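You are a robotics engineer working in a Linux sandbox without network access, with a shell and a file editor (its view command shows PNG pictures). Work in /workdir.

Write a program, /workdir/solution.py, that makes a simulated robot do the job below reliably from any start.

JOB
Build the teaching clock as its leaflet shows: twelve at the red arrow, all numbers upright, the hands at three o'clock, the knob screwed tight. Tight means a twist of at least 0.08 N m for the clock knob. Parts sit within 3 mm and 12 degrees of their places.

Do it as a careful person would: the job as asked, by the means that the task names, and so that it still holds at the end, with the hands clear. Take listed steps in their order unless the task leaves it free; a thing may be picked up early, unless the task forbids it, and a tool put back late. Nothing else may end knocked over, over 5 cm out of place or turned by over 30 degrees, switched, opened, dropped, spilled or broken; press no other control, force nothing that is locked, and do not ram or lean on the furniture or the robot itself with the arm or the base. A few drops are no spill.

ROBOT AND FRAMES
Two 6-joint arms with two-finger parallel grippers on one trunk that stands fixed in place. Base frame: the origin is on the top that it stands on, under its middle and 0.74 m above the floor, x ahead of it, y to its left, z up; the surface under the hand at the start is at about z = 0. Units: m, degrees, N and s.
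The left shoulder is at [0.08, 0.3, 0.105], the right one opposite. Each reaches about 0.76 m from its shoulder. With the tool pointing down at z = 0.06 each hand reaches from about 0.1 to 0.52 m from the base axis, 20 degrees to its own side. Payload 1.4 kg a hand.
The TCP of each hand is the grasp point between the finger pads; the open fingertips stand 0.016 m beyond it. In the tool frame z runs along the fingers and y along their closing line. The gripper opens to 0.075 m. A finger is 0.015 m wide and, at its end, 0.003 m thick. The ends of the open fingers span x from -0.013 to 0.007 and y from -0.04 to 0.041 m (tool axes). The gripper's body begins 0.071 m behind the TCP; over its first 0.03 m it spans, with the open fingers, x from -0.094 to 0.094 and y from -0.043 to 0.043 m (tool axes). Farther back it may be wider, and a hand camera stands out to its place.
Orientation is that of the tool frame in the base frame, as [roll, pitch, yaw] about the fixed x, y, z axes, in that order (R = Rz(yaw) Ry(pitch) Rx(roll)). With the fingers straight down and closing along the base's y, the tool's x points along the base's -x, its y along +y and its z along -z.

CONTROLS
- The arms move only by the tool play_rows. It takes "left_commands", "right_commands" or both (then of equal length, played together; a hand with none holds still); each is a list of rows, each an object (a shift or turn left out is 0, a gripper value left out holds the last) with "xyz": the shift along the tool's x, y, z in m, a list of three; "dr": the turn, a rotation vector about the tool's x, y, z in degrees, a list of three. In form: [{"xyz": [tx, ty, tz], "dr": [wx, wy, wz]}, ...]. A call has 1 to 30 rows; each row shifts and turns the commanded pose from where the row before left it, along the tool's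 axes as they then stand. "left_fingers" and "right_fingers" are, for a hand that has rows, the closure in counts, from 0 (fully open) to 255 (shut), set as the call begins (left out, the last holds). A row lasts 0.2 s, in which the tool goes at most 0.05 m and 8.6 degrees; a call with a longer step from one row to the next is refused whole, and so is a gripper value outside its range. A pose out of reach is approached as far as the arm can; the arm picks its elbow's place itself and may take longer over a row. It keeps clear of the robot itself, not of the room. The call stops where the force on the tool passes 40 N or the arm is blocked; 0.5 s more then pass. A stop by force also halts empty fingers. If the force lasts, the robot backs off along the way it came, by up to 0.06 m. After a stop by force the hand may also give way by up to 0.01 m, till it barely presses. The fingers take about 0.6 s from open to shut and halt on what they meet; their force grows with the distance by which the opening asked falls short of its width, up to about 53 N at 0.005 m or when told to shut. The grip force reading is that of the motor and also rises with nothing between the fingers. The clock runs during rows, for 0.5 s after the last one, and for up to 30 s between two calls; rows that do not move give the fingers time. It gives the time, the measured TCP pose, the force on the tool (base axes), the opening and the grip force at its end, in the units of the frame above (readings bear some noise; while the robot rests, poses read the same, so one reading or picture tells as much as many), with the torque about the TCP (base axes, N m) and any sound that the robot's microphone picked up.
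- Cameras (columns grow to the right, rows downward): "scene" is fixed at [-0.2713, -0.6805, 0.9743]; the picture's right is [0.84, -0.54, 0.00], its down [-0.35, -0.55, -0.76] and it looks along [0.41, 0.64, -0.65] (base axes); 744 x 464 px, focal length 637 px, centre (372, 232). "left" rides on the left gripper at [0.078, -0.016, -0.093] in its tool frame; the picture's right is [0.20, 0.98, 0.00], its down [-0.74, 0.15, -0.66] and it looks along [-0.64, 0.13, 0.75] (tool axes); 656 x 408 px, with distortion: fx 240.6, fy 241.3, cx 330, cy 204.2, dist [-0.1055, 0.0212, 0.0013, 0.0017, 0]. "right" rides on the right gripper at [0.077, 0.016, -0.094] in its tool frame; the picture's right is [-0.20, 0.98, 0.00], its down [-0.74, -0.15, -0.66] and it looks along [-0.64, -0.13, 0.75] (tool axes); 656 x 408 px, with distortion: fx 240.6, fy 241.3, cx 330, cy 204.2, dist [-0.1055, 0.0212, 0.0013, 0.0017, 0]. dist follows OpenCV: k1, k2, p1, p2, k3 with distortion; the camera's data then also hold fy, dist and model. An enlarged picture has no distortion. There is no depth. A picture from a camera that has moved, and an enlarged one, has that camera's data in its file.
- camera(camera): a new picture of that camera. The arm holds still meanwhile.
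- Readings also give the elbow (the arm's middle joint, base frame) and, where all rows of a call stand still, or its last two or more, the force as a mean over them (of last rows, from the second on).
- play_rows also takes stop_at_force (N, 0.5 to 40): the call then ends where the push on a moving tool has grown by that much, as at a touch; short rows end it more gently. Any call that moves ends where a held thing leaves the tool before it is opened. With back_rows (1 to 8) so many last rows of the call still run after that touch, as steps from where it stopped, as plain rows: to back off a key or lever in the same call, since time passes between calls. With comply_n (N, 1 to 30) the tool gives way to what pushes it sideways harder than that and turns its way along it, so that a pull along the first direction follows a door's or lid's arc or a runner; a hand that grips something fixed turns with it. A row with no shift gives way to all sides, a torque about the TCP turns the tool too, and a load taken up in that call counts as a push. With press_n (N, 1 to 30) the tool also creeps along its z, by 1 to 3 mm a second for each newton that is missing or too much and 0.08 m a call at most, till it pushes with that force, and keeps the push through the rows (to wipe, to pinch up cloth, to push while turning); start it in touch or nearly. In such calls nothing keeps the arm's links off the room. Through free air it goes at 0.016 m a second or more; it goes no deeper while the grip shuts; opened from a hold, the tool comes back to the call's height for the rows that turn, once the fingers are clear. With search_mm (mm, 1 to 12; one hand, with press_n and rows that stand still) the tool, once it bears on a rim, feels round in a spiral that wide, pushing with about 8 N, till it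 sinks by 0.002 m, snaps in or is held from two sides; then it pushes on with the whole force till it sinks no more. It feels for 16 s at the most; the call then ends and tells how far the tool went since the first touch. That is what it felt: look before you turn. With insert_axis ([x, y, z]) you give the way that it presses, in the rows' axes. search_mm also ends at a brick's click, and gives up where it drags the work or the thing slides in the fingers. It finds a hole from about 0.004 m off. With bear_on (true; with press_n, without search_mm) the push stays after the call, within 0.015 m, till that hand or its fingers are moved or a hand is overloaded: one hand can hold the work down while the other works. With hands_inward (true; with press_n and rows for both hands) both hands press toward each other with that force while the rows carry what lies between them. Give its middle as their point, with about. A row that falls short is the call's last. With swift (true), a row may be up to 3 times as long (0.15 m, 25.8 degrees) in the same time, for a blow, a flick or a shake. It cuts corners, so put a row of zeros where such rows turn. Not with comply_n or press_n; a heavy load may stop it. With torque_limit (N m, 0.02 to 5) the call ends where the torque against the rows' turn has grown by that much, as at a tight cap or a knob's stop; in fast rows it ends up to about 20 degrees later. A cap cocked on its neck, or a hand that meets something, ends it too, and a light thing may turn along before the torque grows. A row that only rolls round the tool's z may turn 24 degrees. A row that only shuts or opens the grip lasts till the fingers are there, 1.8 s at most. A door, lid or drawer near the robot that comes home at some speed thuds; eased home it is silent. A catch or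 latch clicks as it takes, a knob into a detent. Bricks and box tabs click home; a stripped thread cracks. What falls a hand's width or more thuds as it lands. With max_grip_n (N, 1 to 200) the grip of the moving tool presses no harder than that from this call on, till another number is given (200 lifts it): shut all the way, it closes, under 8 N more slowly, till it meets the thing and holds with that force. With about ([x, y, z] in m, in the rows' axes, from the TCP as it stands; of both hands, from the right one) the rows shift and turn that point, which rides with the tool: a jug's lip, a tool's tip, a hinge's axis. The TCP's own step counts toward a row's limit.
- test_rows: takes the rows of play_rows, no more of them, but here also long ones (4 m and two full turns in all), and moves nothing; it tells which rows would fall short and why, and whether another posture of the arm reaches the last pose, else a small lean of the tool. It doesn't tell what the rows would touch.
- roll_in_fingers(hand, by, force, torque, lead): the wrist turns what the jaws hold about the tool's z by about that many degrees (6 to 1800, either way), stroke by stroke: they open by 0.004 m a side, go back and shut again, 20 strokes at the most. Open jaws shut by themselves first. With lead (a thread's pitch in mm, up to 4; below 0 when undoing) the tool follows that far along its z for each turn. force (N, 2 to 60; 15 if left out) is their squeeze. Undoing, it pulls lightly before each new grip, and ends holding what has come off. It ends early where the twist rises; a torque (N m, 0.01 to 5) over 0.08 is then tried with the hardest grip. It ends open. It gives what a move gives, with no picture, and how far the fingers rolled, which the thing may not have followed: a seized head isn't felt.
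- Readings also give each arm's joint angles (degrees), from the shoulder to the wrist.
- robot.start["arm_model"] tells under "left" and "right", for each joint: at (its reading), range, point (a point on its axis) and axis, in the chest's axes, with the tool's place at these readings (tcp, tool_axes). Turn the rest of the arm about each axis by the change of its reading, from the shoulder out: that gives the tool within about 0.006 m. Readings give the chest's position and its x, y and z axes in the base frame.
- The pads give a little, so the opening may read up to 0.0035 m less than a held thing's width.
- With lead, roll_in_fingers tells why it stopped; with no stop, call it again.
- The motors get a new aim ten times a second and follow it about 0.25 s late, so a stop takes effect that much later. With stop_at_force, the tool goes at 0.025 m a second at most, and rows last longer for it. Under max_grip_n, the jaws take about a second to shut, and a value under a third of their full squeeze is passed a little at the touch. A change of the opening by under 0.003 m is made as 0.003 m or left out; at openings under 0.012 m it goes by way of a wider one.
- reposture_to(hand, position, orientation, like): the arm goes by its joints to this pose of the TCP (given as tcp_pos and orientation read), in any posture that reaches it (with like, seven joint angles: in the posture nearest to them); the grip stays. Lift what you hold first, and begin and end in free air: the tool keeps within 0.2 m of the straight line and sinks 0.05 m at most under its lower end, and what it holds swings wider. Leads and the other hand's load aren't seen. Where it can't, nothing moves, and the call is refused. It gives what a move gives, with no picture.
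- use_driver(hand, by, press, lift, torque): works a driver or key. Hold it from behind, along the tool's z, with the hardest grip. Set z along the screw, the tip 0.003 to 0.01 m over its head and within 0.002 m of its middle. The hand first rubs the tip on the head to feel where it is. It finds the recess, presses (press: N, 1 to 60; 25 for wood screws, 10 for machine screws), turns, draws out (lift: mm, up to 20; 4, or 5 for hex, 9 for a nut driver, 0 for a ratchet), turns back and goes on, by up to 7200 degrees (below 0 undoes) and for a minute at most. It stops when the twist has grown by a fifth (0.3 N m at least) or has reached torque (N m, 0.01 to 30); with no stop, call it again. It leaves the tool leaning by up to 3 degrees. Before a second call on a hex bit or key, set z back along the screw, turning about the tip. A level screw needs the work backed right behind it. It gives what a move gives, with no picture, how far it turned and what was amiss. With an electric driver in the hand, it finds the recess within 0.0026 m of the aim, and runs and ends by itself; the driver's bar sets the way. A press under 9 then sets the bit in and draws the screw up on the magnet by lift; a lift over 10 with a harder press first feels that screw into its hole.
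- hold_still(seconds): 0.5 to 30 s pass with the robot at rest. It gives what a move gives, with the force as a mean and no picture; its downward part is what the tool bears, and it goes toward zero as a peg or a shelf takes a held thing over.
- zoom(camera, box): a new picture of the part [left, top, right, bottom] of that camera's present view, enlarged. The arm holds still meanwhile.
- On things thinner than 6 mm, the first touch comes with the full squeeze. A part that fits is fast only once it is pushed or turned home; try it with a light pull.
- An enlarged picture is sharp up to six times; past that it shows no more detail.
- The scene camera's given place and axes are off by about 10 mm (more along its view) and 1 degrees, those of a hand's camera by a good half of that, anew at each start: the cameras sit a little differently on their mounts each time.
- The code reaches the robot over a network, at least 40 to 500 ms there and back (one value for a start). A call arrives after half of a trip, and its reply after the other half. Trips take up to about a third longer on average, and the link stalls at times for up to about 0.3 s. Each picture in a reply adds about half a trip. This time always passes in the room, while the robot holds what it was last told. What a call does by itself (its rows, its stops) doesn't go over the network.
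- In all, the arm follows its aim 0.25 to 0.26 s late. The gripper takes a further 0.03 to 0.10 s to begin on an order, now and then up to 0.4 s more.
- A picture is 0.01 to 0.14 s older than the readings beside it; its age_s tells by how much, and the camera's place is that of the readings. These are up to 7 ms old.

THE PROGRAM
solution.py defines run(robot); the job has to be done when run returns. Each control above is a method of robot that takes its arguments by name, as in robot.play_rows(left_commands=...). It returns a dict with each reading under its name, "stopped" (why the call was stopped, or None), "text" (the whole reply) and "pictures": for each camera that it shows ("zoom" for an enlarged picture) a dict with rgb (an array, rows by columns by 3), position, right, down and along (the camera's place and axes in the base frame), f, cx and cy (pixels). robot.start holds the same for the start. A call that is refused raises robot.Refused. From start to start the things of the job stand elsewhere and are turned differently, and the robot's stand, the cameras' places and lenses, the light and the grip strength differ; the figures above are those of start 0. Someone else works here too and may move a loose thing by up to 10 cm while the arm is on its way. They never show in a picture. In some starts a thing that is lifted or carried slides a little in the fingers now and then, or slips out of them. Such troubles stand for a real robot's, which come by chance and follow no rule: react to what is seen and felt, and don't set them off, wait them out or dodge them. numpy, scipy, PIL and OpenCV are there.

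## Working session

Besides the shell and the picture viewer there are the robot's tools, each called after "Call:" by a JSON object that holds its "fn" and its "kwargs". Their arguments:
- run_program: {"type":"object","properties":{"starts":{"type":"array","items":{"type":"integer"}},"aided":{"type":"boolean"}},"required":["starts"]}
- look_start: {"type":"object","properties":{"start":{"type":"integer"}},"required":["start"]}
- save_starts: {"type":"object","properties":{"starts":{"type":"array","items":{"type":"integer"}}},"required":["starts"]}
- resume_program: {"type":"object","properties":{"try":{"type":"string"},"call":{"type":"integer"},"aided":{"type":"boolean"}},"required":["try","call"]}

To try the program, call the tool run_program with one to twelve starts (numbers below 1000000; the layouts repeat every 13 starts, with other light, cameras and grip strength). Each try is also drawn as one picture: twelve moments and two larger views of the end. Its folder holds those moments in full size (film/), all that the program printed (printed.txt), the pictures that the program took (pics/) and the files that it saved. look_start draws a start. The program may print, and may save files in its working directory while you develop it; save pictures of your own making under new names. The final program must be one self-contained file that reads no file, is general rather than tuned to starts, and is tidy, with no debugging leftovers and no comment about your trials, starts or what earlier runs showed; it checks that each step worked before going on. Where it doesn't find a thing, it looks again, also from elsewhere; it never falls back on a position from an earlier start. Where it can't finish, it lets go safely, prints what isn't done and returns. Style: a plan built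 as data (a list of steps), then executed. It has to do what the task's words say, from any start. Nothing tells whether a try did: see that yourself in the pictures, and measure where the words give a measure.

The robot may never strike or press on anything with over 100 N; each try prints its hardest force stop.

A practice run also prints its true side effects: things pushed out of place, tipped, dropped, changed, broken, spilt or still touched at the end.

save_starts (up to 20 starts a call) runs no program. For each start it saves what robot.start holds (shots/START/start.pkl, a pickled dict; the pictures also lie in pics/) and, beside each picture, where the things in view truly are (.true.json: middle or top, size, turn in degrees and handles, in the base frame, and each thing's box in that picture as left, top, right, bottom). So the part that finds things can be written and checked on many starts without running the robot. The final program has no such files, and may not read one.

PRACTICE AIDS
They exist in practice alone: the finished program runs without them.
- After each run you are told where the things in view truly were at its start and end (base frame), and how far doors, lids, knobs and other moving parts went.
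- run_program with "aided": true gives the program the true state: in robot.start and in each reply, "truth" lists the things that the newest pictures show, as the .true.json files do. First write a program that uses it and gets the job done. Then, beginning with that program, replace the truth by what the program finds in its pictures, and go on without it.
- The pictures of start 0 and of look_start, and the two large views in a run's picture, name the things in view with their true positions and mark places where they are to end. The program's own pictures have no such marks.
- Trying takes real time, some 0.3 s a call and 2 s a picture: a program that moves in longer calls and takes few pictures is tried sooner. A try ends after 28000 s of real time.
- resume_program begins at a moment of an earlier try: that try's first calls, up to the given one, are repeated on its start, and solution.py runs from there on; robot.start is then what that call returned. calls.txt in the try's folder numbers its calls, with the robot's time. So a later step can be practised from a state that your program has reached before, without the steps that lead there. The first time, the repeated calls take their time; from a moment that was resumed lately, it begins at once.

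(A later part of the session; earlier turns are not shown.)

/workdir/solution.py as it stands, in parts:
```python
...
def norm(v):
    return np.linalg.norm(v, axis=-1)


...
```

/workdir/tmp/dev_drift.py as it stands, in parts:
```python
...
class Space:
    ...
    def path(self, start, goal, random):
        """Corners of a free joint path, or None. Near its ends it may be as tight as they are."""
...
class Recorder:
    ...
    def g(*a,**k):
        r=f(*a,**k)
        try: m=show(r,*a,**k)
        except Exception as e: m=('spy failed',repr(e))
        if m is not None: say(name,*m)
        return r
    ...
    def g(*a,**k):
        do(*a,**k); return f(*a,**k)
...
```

View /workdir/runs/048_start103/film.png

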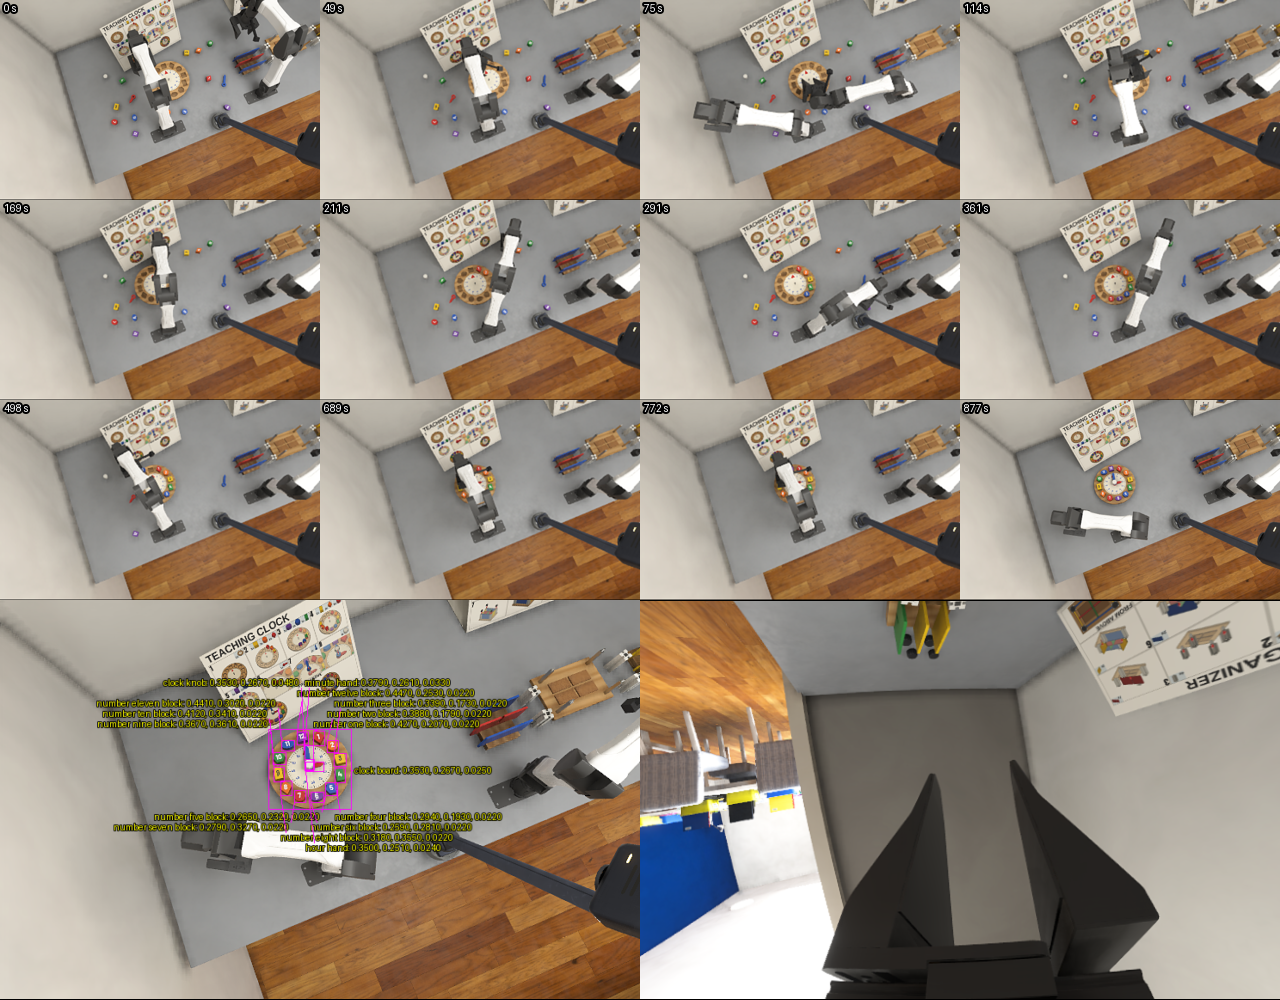

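```bash
cd /workdir && python - <<'E'
import glob,os,cv2,numpy as np
d='runs/048_start103'
calls=[l.split() for l in open(d+'/calls.txt') if 'zoom' in l]
pics=sorted(glob.glob(d+'/pics/*_zoom.png'),key=lambda f:int(os.path.basename(f).split('_')[0]))[-len(calls):]
sel=[(c,f) for c,f in zip(calls,pics) if 374<=int(c[0])<=426]
ims=[]
for c,f in sel:
    im=cv2.resize(cv2.imread(f),(300,187)); cv2.putText(im,c[0],(4,18),0,0.6,(0,255,255),2); ims.append(im)
while len(ims)%5: ims.append(ims[0]*0)
cv2.imwrite('tmp/a.png',np.vstack([np.hstack(ims[i:i+5]) for i in range(0,len(ims),5)]))
print([(c[0],os.path.basename(f)) for c,f in sel])
E
```

```text
[('374', '419_zoom.png'), ('377', '422_zoom.png'), ('379', '424_zoom.png'), ('383', '428_zoom.png'), ('388', '433_zoom.png'), ('389', '434_zoom.png'), ('392', '437_zoom.png'), ('394', '439_zoom.png'), ('397', '442_zoom.png'), ('401', '447_zoom.png'), ('402', '448_zoom.png'), ('404', '450_zoom.png'), ('405', '451_zoom.png'), ('408', '454_zoom.png'), ('410', '456_zoom.png'), ('413', '459_zoom.png'), ('416', '462_zoom.png'), ('419', '465_zoom.png'), ('421', '467_zoom.png'), ('423', '470_zoom.png'), ('426', '473_zoom.png')]
```

View /workdir/tmp/a.png

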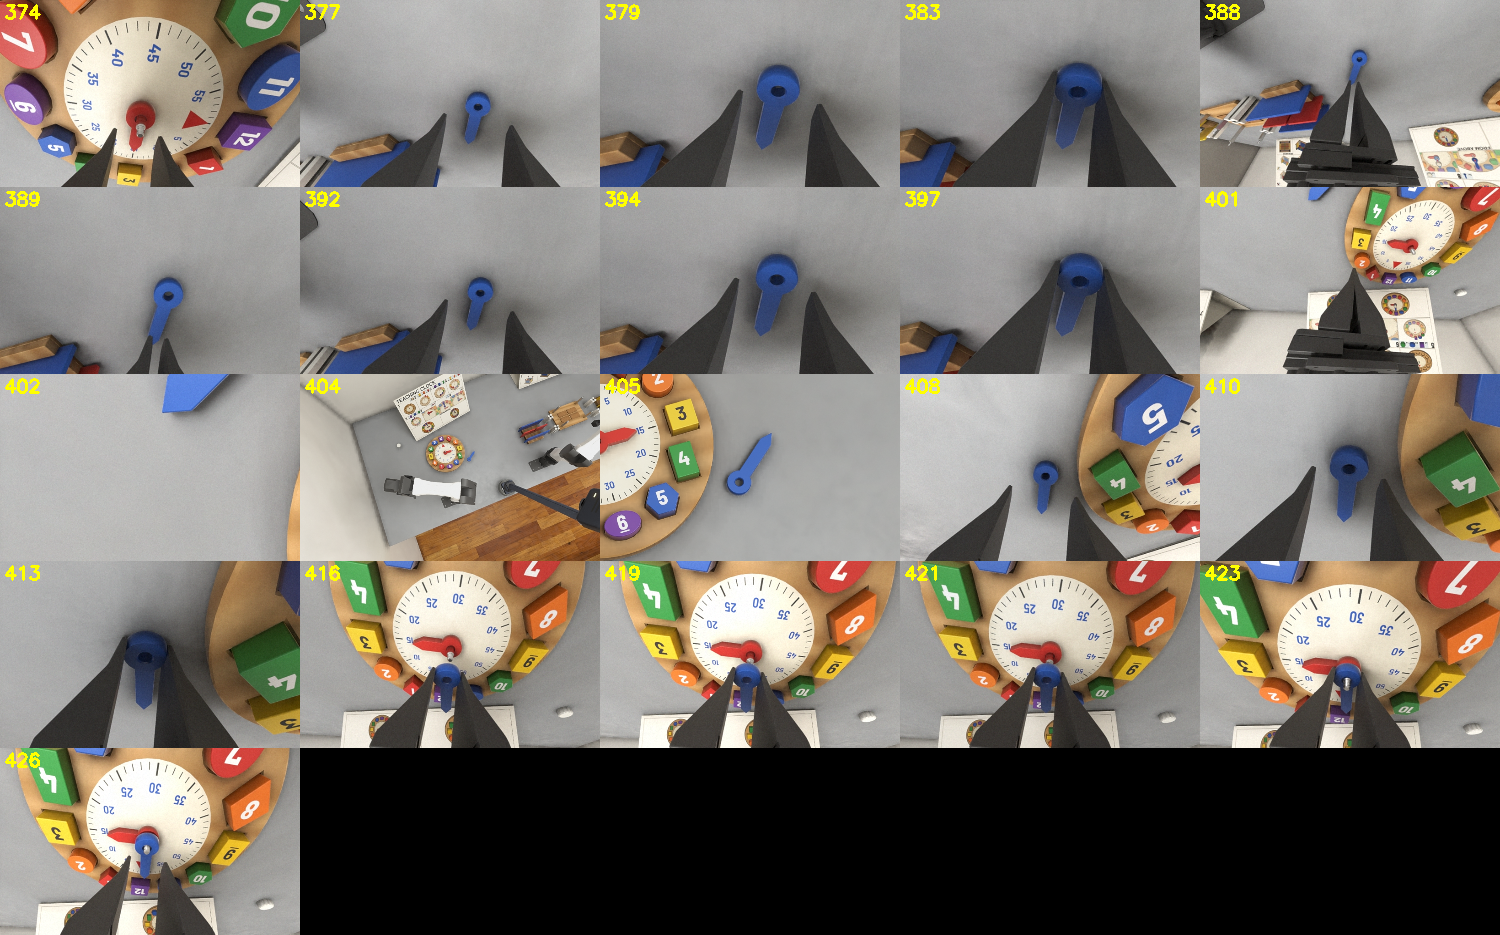

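```bash
cd /workdir && sed -n 377,416p runs/048_start103/calls.txt | tr '\n' ';'; echo; ls runs/048_start103/pics | awk -F_ '$1>=426 && $1<=460' | grep png | tr '\n' ' '; echo; grep -n "HARDEST_GRIP" solution.py; grep -h -B3 "held thing left" runs/0[34]*/trace.txt | grep -c "held thing left"; for f in $(grep -l "held thing left" runs/03[3-9]*/trace.txt runs/04[0-9]*/trace.txt); do awk -v f=$f '/PICK/{p=$0} /STOPPED.*held thing left/{print f, p, "->", $1}' $f; done | cut -c1-150; python - <<'E'
import cv2,numpy as np
d='/workdir/runs/048_start103/pics/'
cv2.imwrite('/workdir/tmp/a.png',np.hstack([cv2.resize(cv2.imread(d+f'{n}_zoom.png'),(500,311)) for n in (428,442,459)]))
E
```

```text
377 593.3 s zoom;378 594.8 s play_rows;379 595.1 s zoom;380 596.7 s play_rows;381 597.7 s play_rows;382 599.5 s play_rows;383 599.8 s zoom;384 601.9 s play_rows;385 603.1 s play_rows;386 604.8 s play_rows;387 606.2 s play_rows;388 606.5 s zoom;389 607.0 s zoom;390 609.0 s play_rows;391 610.6 s play_rows;392 610.9 s zoom;393 612.4 s play_rows;394 612.7 s zoom;395 614.4 s play_rows;396 616.2 s play_rows;397 616.5 s zoom;398 618.1 s play_rows;399 621.3 s play_rows;400 622.5 s play_rows;401 622.8 s zoom;402 623.4 s zoom;403 626.8 s play_rows;404 627.1 s zoom;405 627.7 s zoom;406 632.6 s play_rows;407 634.3 s play_rows;408 634.6 s zoom;409 636.0 s play_rows;410 636.3 s zoom;411 637.9 s play_rows;412 639.7 s play_rows;413 640.0 s zoom;414 641.6 s play_rows;415 644.9 s play_rows;416 645.1 s zoom;
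428_zoom.png 433_zoom.png 434_zoom.png 437_zoom.png 439_zoom.png 442_zoom.png 447_zoom.png 448_zoom.png 450_zoom.png 451_zoom.png 454_zoom.png 456_zoom.png 459_zoom.png 
2480:HARDEST_GRIP = 200
2621:        hand.wait(4, opening=0.0, max_grip_n=HARDEST_GRIP)
13
runs/037_start53/trace.txt [359] PICK minute hand right width 25.6 cost 0.21 -> [371]
runs/040_start72/trace.txt [157] PICK block 4 left width 24.0 cost 0.21 -> [168]
runs/040_start72/trace.txt [595] PICK minute hand right width 25.6 cost 1.23 -> [607]
runs/045_start69/trace.txt [87] PICK block 1 left width 27.14 cost 0.83 tilt 0 lean 20 -> [98]
runs/045_start69/trace.txt [719] PICK minute hand right width 25.6 cost 4.04 tilt 1 lean 43 -> [732]
runs/047_start96/trace.txt [186] PICK block 7 left width 33.0 cost 0.0 tilt 0 lean 0 -> [198]
runs/047_start96/trace.txt [373] PICK minute hand right width 25.6 cost 0.83 tilt 0 lean 20 -> [387]
```

View /workdir/tmp/a.png

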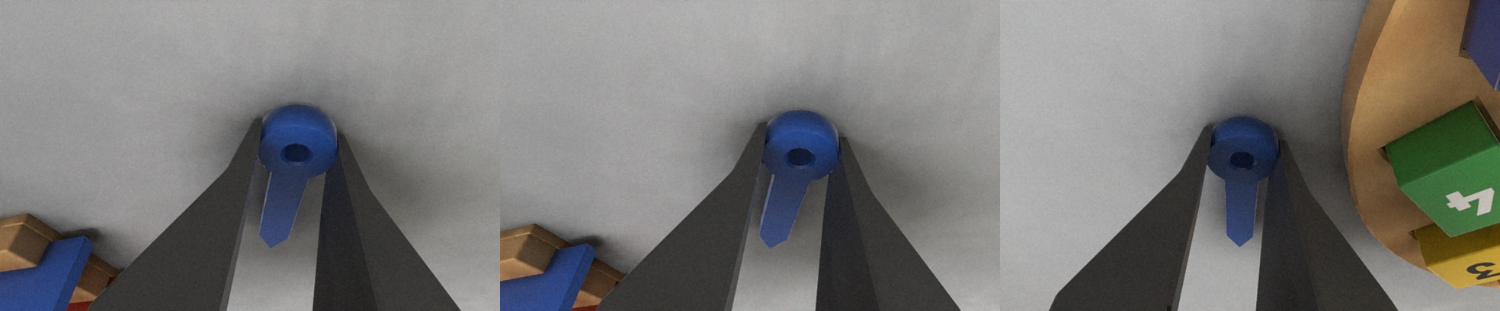

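```bash
cd /workdir && python - <<'E'
import cv2,numpy as np
d='/workdir/runs/048_start103/pics/'
ims=[]
for n in (424,439,456,428,442,459):
    im=cv2.imread(d+f'{n}_zoom.png'); b,g,r=cv2.split(im.astype(int))
    m=((b-r>35)).astype(np.uint8); k,lab,st,cen=cv2.connectedComponentsWithStats(m)
    h,w=m.shape; j=1+np.argmin([np.hypot(*(cen[i]-(w*0.58,h*0.55)))+1e4*(st[i,4]<1500) for i in range(1,k)])
    x,y,ww,hh,_=st[j]; s=int(hh*0.58); cx,cy=x+ww//2,y+hh//2
    c=cv2.getRectSubPix(im,(2*s,2*s),(float(cx),float(cy)))
    c=np.clip(255*(cv2.resize(c,(400,400),interpolation=cv2.INTER_CUBIC)/170.)**0.8,0,255).astype(np.uint8); cv2.putText(c,str(n),(4,22),0,0.7,(0,0,255),2); ims.append(c)
cv2.imwrite('/workdir/tmp/a.png',np.vstack([np.hstack(ims[:3]),np.hstack(ims[3:])]))
E
python - <<'E'
import pickle
for run in ('047_start96','037_start53'):
    st,log=pickle.load(open(f'/workdir/runs/{run}/log.pkl','rb')); last=None
    for i,(n,k,r) in enumerate(log):
        for t in r.get('truth') or []:
            if t['name']=='minute hand' and (last is None or abs(t['tilt']-last)>40): print(run,i,t); last=t['tilt']
E
```

```text
047_start96 0 {'name': 'minute hand', 'centre': [0.24, 0.008, 0.005], 'size': [0.026, 0.078, 0.01], 'yaw': -101.0, 'tilt': 0, 'foot_top_z': [0.0, 0.01]}
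```

View /workdir/tmp/a.png

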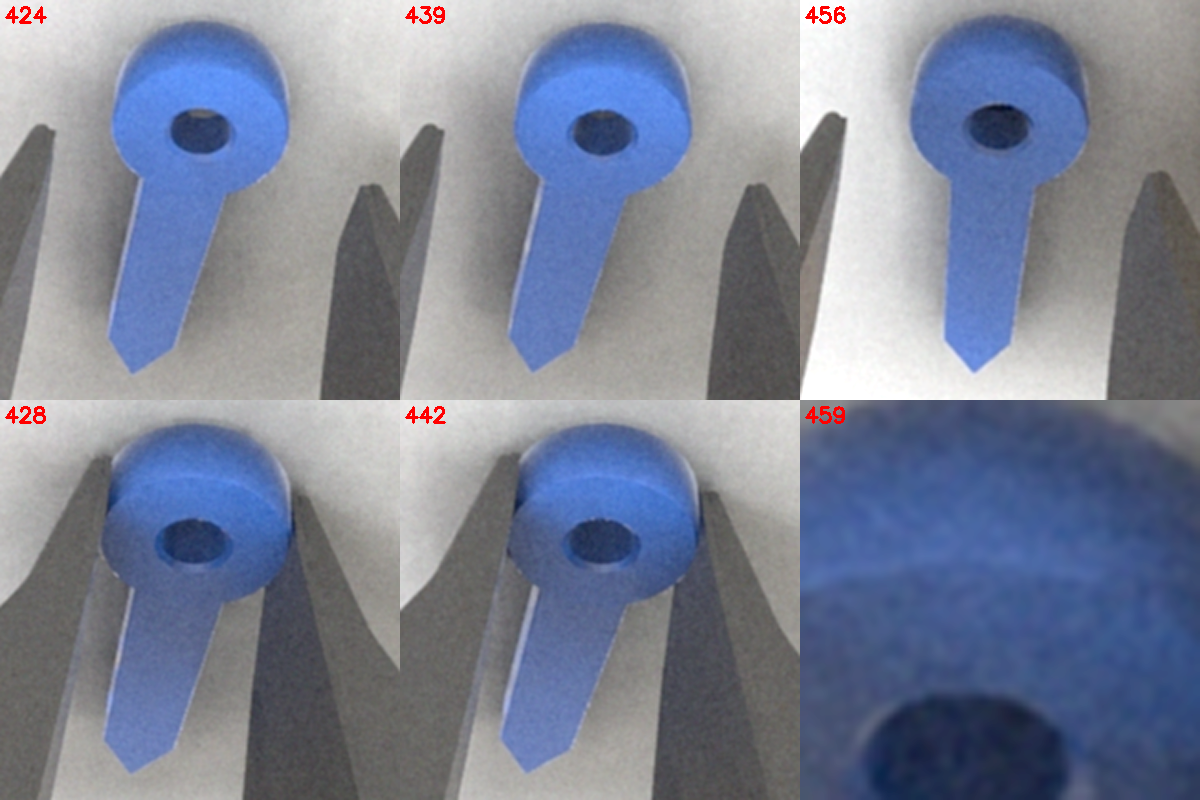

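```bash
cd /workdir && cmp solution.py runs/048_start121/solution.py && echo "solution.py is the tested file" && python - <<'E'
import glob,os,cv2,numpy as np
# true end values as reported by the runs: board x y yaw; twelve blocks x y yaw; hour x y yaw; minute x y yaw (mm, degrees)
E={100:"344 -75 -6 399 1 -5 430 -37 -4 438 -85 -5 421 -130 -5 383 -162 -5 334 -170 -6 288 -153 -5 257 -115 -5 249 -66 -6 265 -20 -5 304 11 -6 352 19 -6 360 -77 -95 345 -49 -4",
101:"345 -8 -94 424 -61 -96 387 -93 -93 338 -103 -95 292 -86 -94 260 -50 -95 250 -2 -91 266 45 -95 304 77 -94 351 87 -94 398 71 -95 430 34 -94 439 -15 -95 344 -24 176 372 -9 -93",
102:"302 157 -98 378 98 -97 338 69 -97 289 62 -97 244 81 -99 215 120 -98 208 170 -97 226 215 -98 266 245 -98 315 251 -97 360 232 -98 390 193 -98 397 143 -98 301 140 173 329 154 -96",
103:"353 267 -98 427 207 -99 388 179 -98 339 173 -99 294 193 -99 265 232 -98 259 281 -99 279 327 -99 318 355 -98 367 361 -99 412 341 -98 441 302 -98 447 253 -98 350 251 171 379 261 77",
104:"352 129 -94 430 76 -95 392 44 -95 344 34 -94 298 51 -96 266 88 -93 256 137 -94 273 184 -94 310 215 -94 359 224 -93 405 208 -94 438 171 -94 446 122 -94 350 113 175 378 128 -94",
105:"373 178 -92 452 127 -92 417 94 -92 369 83 -92 322 97 -93 288 134 -91 278 182 -92 292 229 -92 328 261 -92 376 272 -92 424 258 -92 457 222 -91 467 174 -92 372 161 178 400 178 -91",
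106:"375 122 -44 466 150 -44 467 101 -42 444 57 -44 401 31 -44 353 31 -43 309 53 -43 284 95 -44 283 145 -43 307 188 -44 348 213 -43 397 215 -44 441 191 -43 387 111 -134 393 143 -41",
107:"349 153 -72 442 133 -72 420 89 -73 378 63 -72 329 60 -72 285 82 -72 258 124 -72 256 173 -72 278 216 -72 319 243 -73 368 246 -72 412 224 -72 438 183 -72 354 137 -161 375 161 -73",
108:"418 78 -24 494 134 -24 513 89 -24 504 40 -24 475 2 -24 427 -16 -24 380 -9 -24 342 22 -24 323 68 -23 331 116 -24 362 155 -24 408 172 -24 456 166 -24 433 71 -115 429 103 -25",
121:"418 81 -26 496 135 -27 512 89 -25 503 41 -26 471 3 -26 425 -14 -25 377 -4 -26 339 28 -22 323 74 -26 332 122 -26 364 159 -26 410 176 -25 458 167 -26 432 74 -116 429 106 -26"}
w=lambda a:(a+180)%360-180; h=lambda a:np.stack([np.cos(np.radians(a)),np.sin(np.radians(a))],-1)
for n,s in E.items():
    v=np.array(s.split(),float).reshape(-1,3); b=v[0]
    aim=b[:2]+np.vstack([95*h(b[2]+90-30*np.arange(1,13)),15.6*h(b[2]),26.1*h(b[2]+90)])
    d=np.linalg.norm(v[1:,:2]-aim,axis=1); a=w(v[1:,2]-b[2]+np.r_[np.zeros(12),90,0])
    print(n,'blocks max %.1f mm %d deg | hour %.1f mm %+d | minute %.1f mm %+d'%(d[:12].max(),abs(a[:12]).max(),d[12],a[12],d[13],a[13]))
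ims=[]
for n in E:
    f=sorted(glob.glob(f'runs/048_start{n}/pics/*_zoom.png'),key=lambda f:int(os.path.basename(f).split('_')[0]))[-1]
    im=cv2.resize(cv2.imread(f),(320,200)); cv2.putText(im,str(n),(4,20),0,0.7,(0,0,255),2); ims.append(im)
cv2.imwrite('tmp/a.png',np.vstack([np.hstack(ims[:5]),np.hstack(ims[5:])]))
E
```

```text
solution.py is the tested file
100 blocks max 2.3 mm 2 deg | hour 0.6 mm +1 | minute 1.7 mm +2
101 blocks max 0.9 mm 3 deg | hour 0.4 mm +0 | minute 1.3 mm +1
102 blocks max 1.8 mm 1 deg | hour 1.9 mm +1 | minute 1.3 mm +2
103 blocks max 1.7 mm 1 deg | hour 1.0 mm -1 | minute 2.4 mm +175
104 blocks max 1.9 mm 2 deg | hour 1.0 mm -1 | minute 0.8 mm +0
105 blocks max 1.7 mm 1 deg | hour 1.5 mm +0 | minute 1.3 mm +1
106 blocks max 2.0 mm 2 deg | hour 0.8 mm +0 | minute 2.2 mm +3
107 blocks max 1.5 mm 1 deg | hour 1.2 mm +1 | minute 1.2 mm -1
108 blocks max 1.4 mm 1 deg | hour 1.0 mm -1 | minute 1.2 mm -1
121 blocks max 1.8 mm 4 deg | hour 0.2 mm +0 | minute 1.6 mm +0
```

View /workdir/tmp/a.png

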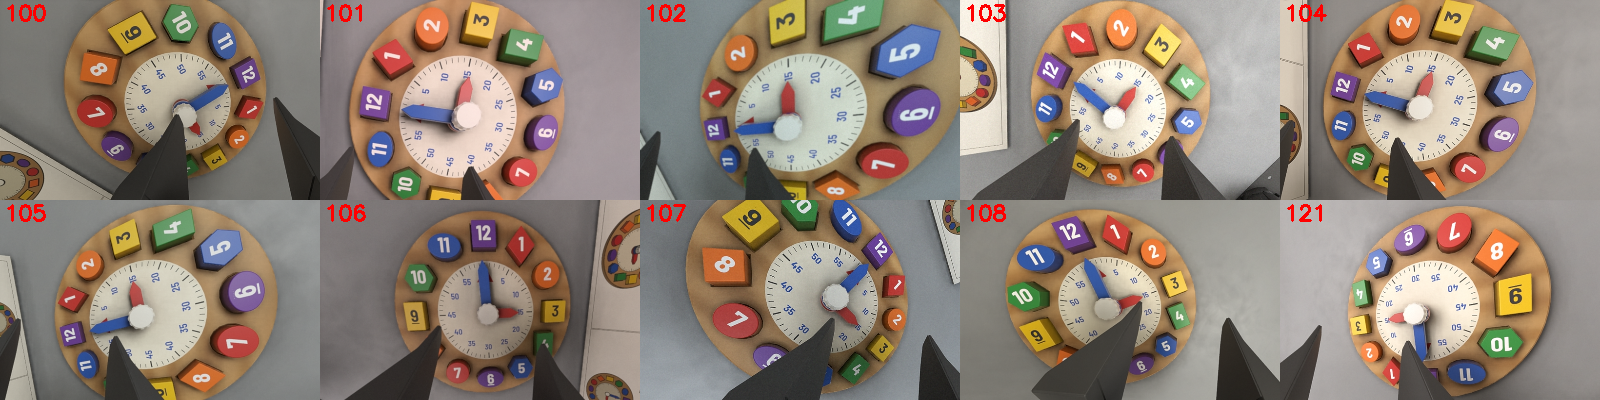

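```bash
cd /workdir && python - <<'E'
import glob,os,cv2,json,numpy as np
ims=[]
for d in sorted(glob.glob('runs/048_*')):
    calls=[l.split() for l in open(d+'/calls.txt') if 'zoom' in l]
    pics=sorted(glob.glob(d+'/pics/*_zoom.png'),key=lambda f:int(os.path.basename(f).split('_')[0]))[-len(calls):]
    sel=[]
    for c,f in zip(calls,pics):
        j=json.load(open(f[:-4]+'.json'))
        if j['f']>300: continue
        im=cv2.imread(f); g=im.mean(2); h,w=g.shape
        strip=g[int(0.60*h):int(0.72*h),int(0.42*w):int(0.66*w)]
        dark=(strip<0.5*np.percentile(g,75))
        cols=np.flatnonzero(dark.mean(0)>0.5)
        gap=np.diff(cols).max() if len(cols)>1 else 999
        if len(cols)>40 and gap<0.045*w:
            sel.append(c[0]); t=cv2.resize(im,(200,124)); cv2.putText(t,d[-3:]+':'+c[0],(2,14),0,0.5,(0,0,255),2); ims.append(t)
    print(d,sel)
while len(ims)%8: ims.append(ims[0]*0)
cv2.imwrite('tmp/a.png',np.vstack([np.hstack(ims[i:i+8]) for i in range(0,min(len(ims),48),8)]))
E
```

```text
runs/048_start100 ['2', '7', '17', '21', '24', '32', '41', '43', '73', '75', '77', '93', '372', '389', '407', '414', '425', '441', '444', '548']
runs/048_start101 ['7', '24', '31', '38', '42', '45', '47', '65', '74', '88', '90', '92', '111', '113', '115', '118', '258', '260', '262', '360', '392', '504']
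runs/048_start102 ['2', '7', '15', '16', '19', '21', '22', '75', '77', '79', '95', '97', '99', '158', '208', '210', '212']
runs/048_start103 ['2', '7', '16', '17', '20', '23', '24', '28', '67', '72', '74', '90', '92', '99', '101', '103', '137', '139', '141', '174', '213', '215', '217', '247', '249', '335', '337', '339', '342', '345', '348', '367', '369', '388', '401', '416', '423']
runs/048_start104 ['7', '15', '16', '19', '21', '22', '39', '74', '118', '148', '150', '152', '178', '180', '258', '308', '310', '312', '362', '364', '366', '394', '396', '398', '403', '417', '421', '429', '453', '471', '473']
runs/048_start105 ['2', '7', '16', '17', '20', '23', '261', '263', '265', '298', '300', '302']
runs/048_start106 ['2', '7', '16', '19', '22', '24', '26', '36', '120', '122', '124', '173', '175', '177', '191', '193', '195', '267', '269', '271', '274', '288', '290', '292', '306', '308', '310', '362', '364', '366', '387', '389', '391', '393']
runs/048_start107 ['7', '16', '19', '22', '23', '38', '64', '73', '75', '104', '106', '108', '161', '163', '193', '195', '212', '214', '216', '231', '233', '235', '301', '303', '305', '319', '321', '323', '337', '339', '341', '346', '351', '364', '406', '408', '424', '428']
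runs/048_start108 ['2', '7', '16', '20', '22', '23', '25', '27', '144', '152', '243', '250', '257', '273', '280', '332', '334', '336', '338', '344', '392', '394', '396', '429', '431', '493', '513', '538', '545', '552', '561', '569', '570', '595', '603', '613', '620', '630', '655', '669', '671', '673', '707', '709', '798']
runs/048_start121 ['2', '16', '20', '23', '25', '37', '41', '250', '263', '266', '274', '322', '324', '326', '477', '485', '502', '530', '550', '571', '589']
```

View /workdir/tmp/a.png

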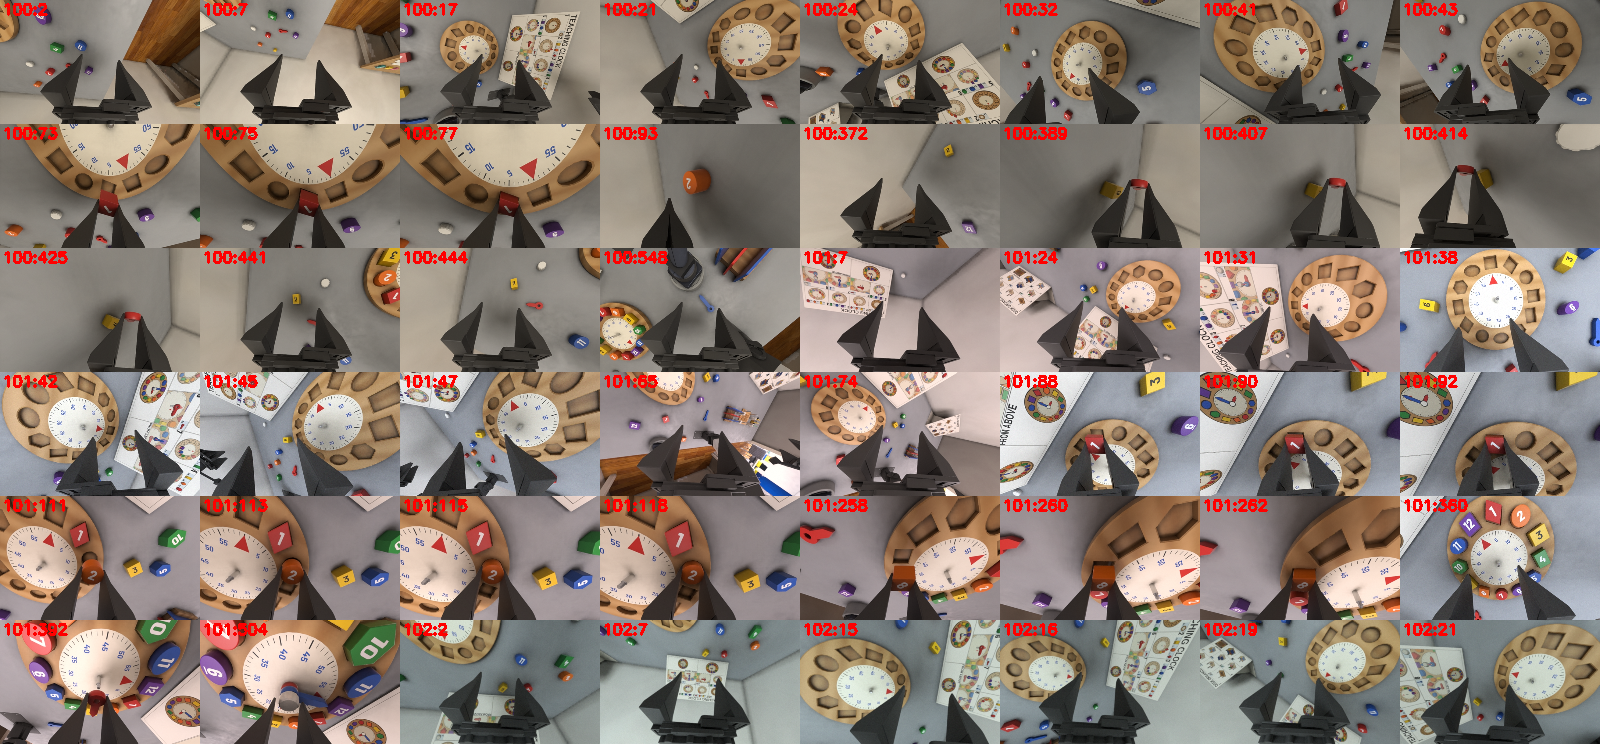

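```bash
cd /workdir && python - <<'E'
import glob,os,cv2,json,numpy as np
ims=[]
for d in sorted(glob.glob('runs/048_*')):
    calls=[l.split() for l in open(d+'/calls.txt') if 'zoom' in l]
    pics=sorted(glob.glob(d+'/pics/*_zoom.png'),key=lambda f:int(os.path.basename(f).split('_')[0]))[-len(calls):]
    fs=np.array([json.load(open(f[:-4]+'.json'))['f'] for f in pics]); wide=[fs[[c[0] for c in calls].index(k)] for k in ('2','7')]
    sel=[(c[0],f) for c,f,x in zip(calls,pics,fs) if int(c[0])>45 and min(abs(x-np.array(wide)))<0.01]
    print(d[-3:],[c for c,_ in sel])
    for c,f in sel:
        t=cv2.resize(cv2.imread(f),(160,100)); cv2.putText(t,d[-3:]+':'+c,(2,13),0,0.45,(0,0,255),2); ims.append(t)
while len(ims)%10: ims.append(ims[0]*0)
cv2.imwrite('tmp/a.png',np.vstack([np.hstack(ims[i:i+10]) for i in range(0,len(ims),10)]))
E
```

```text
100 ['82', '110', '159', '372', '397', '415', '441', '444', '548']
101 ['48', '65', '74', '364']
102 []
103 ['67', '72', '74', '77', '91', '93', '94', '388', '401']
104 ['62', '70', '74', '77', '79', '82', '118', '136', '156', '161', '258', '440']
105 ['66']
106 []
107 ['64', '73', '75', '351', '364']
108 ['47', '70', '144', '227', '344', '493', '552', '561', '605', '636', '655']
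121 ['218', '263', '266', '485']
```

View /workdir/tmp/a.png

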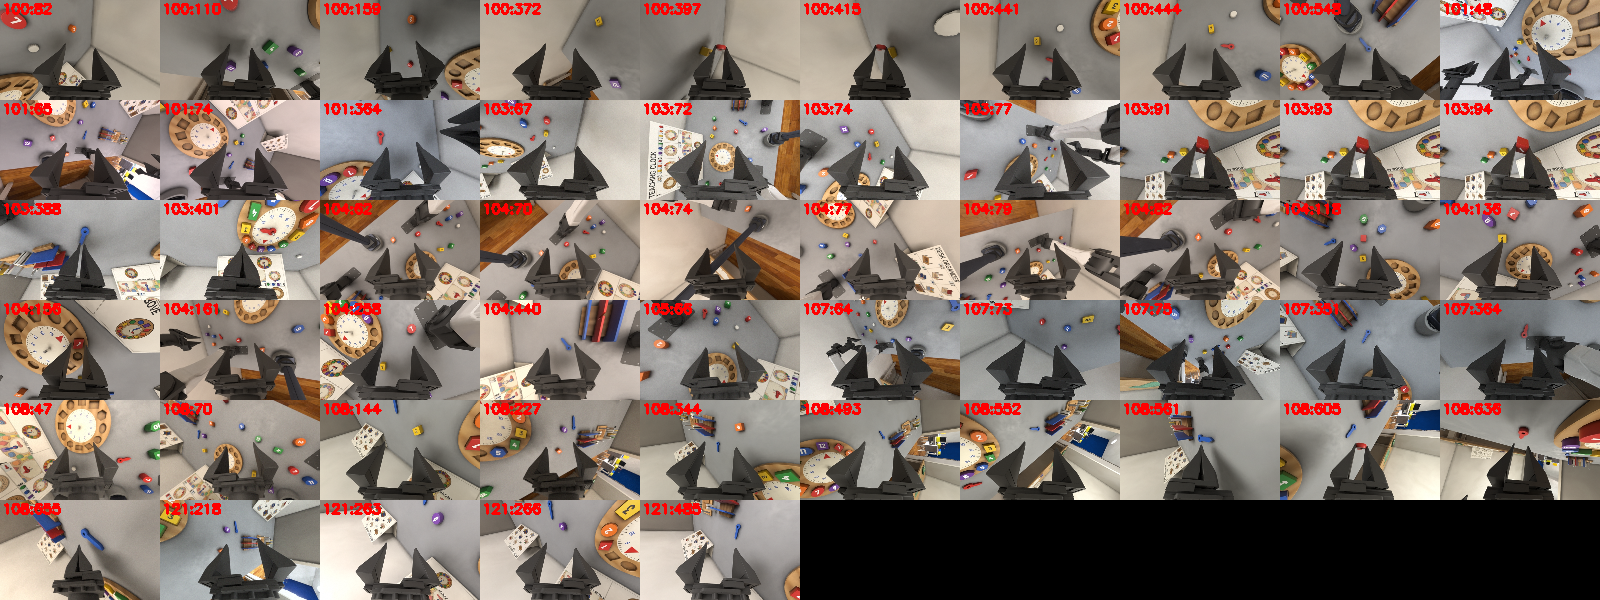

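```bash
cd /workdir && python - <<'E'
import glob,os,cv2,numpy as np
d='runs/048_start104'
calls=[l.split() for l in open(d+'/calls.txt') if 'zoom' in l]
pics=sorted(glob.glob(d+'/pics/*_zoom.png'),key=lambda f:int(os.path.basename(f).split('_')[0]))[-len(calls):]
ims=[]
for c,f in zip(calls,pics):
    if 144<=int(c[0])<=186:
        im=cv2.resize(cv2.imread(f),(260,162)); cv2.putText(im,c[0],(4,18),0,0.6,(0,255,255),2); ims.append(im)
while len(ims)%6: ims.append(ims[0]*0)
cv2.imwrite('tmp/a.png',np.vstack([np.hstack(ims[i:i+6]) for i in range(0,len(ims),6)]))
E
```

```text
(no output)
```

View /workdir/tmp/a.png

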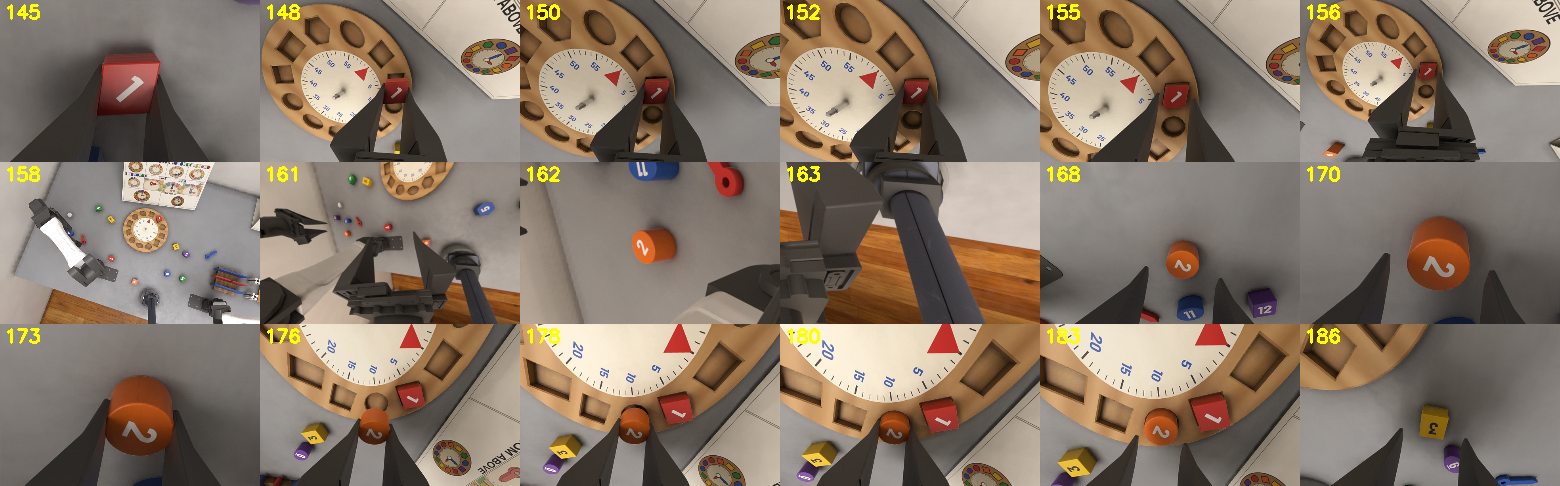

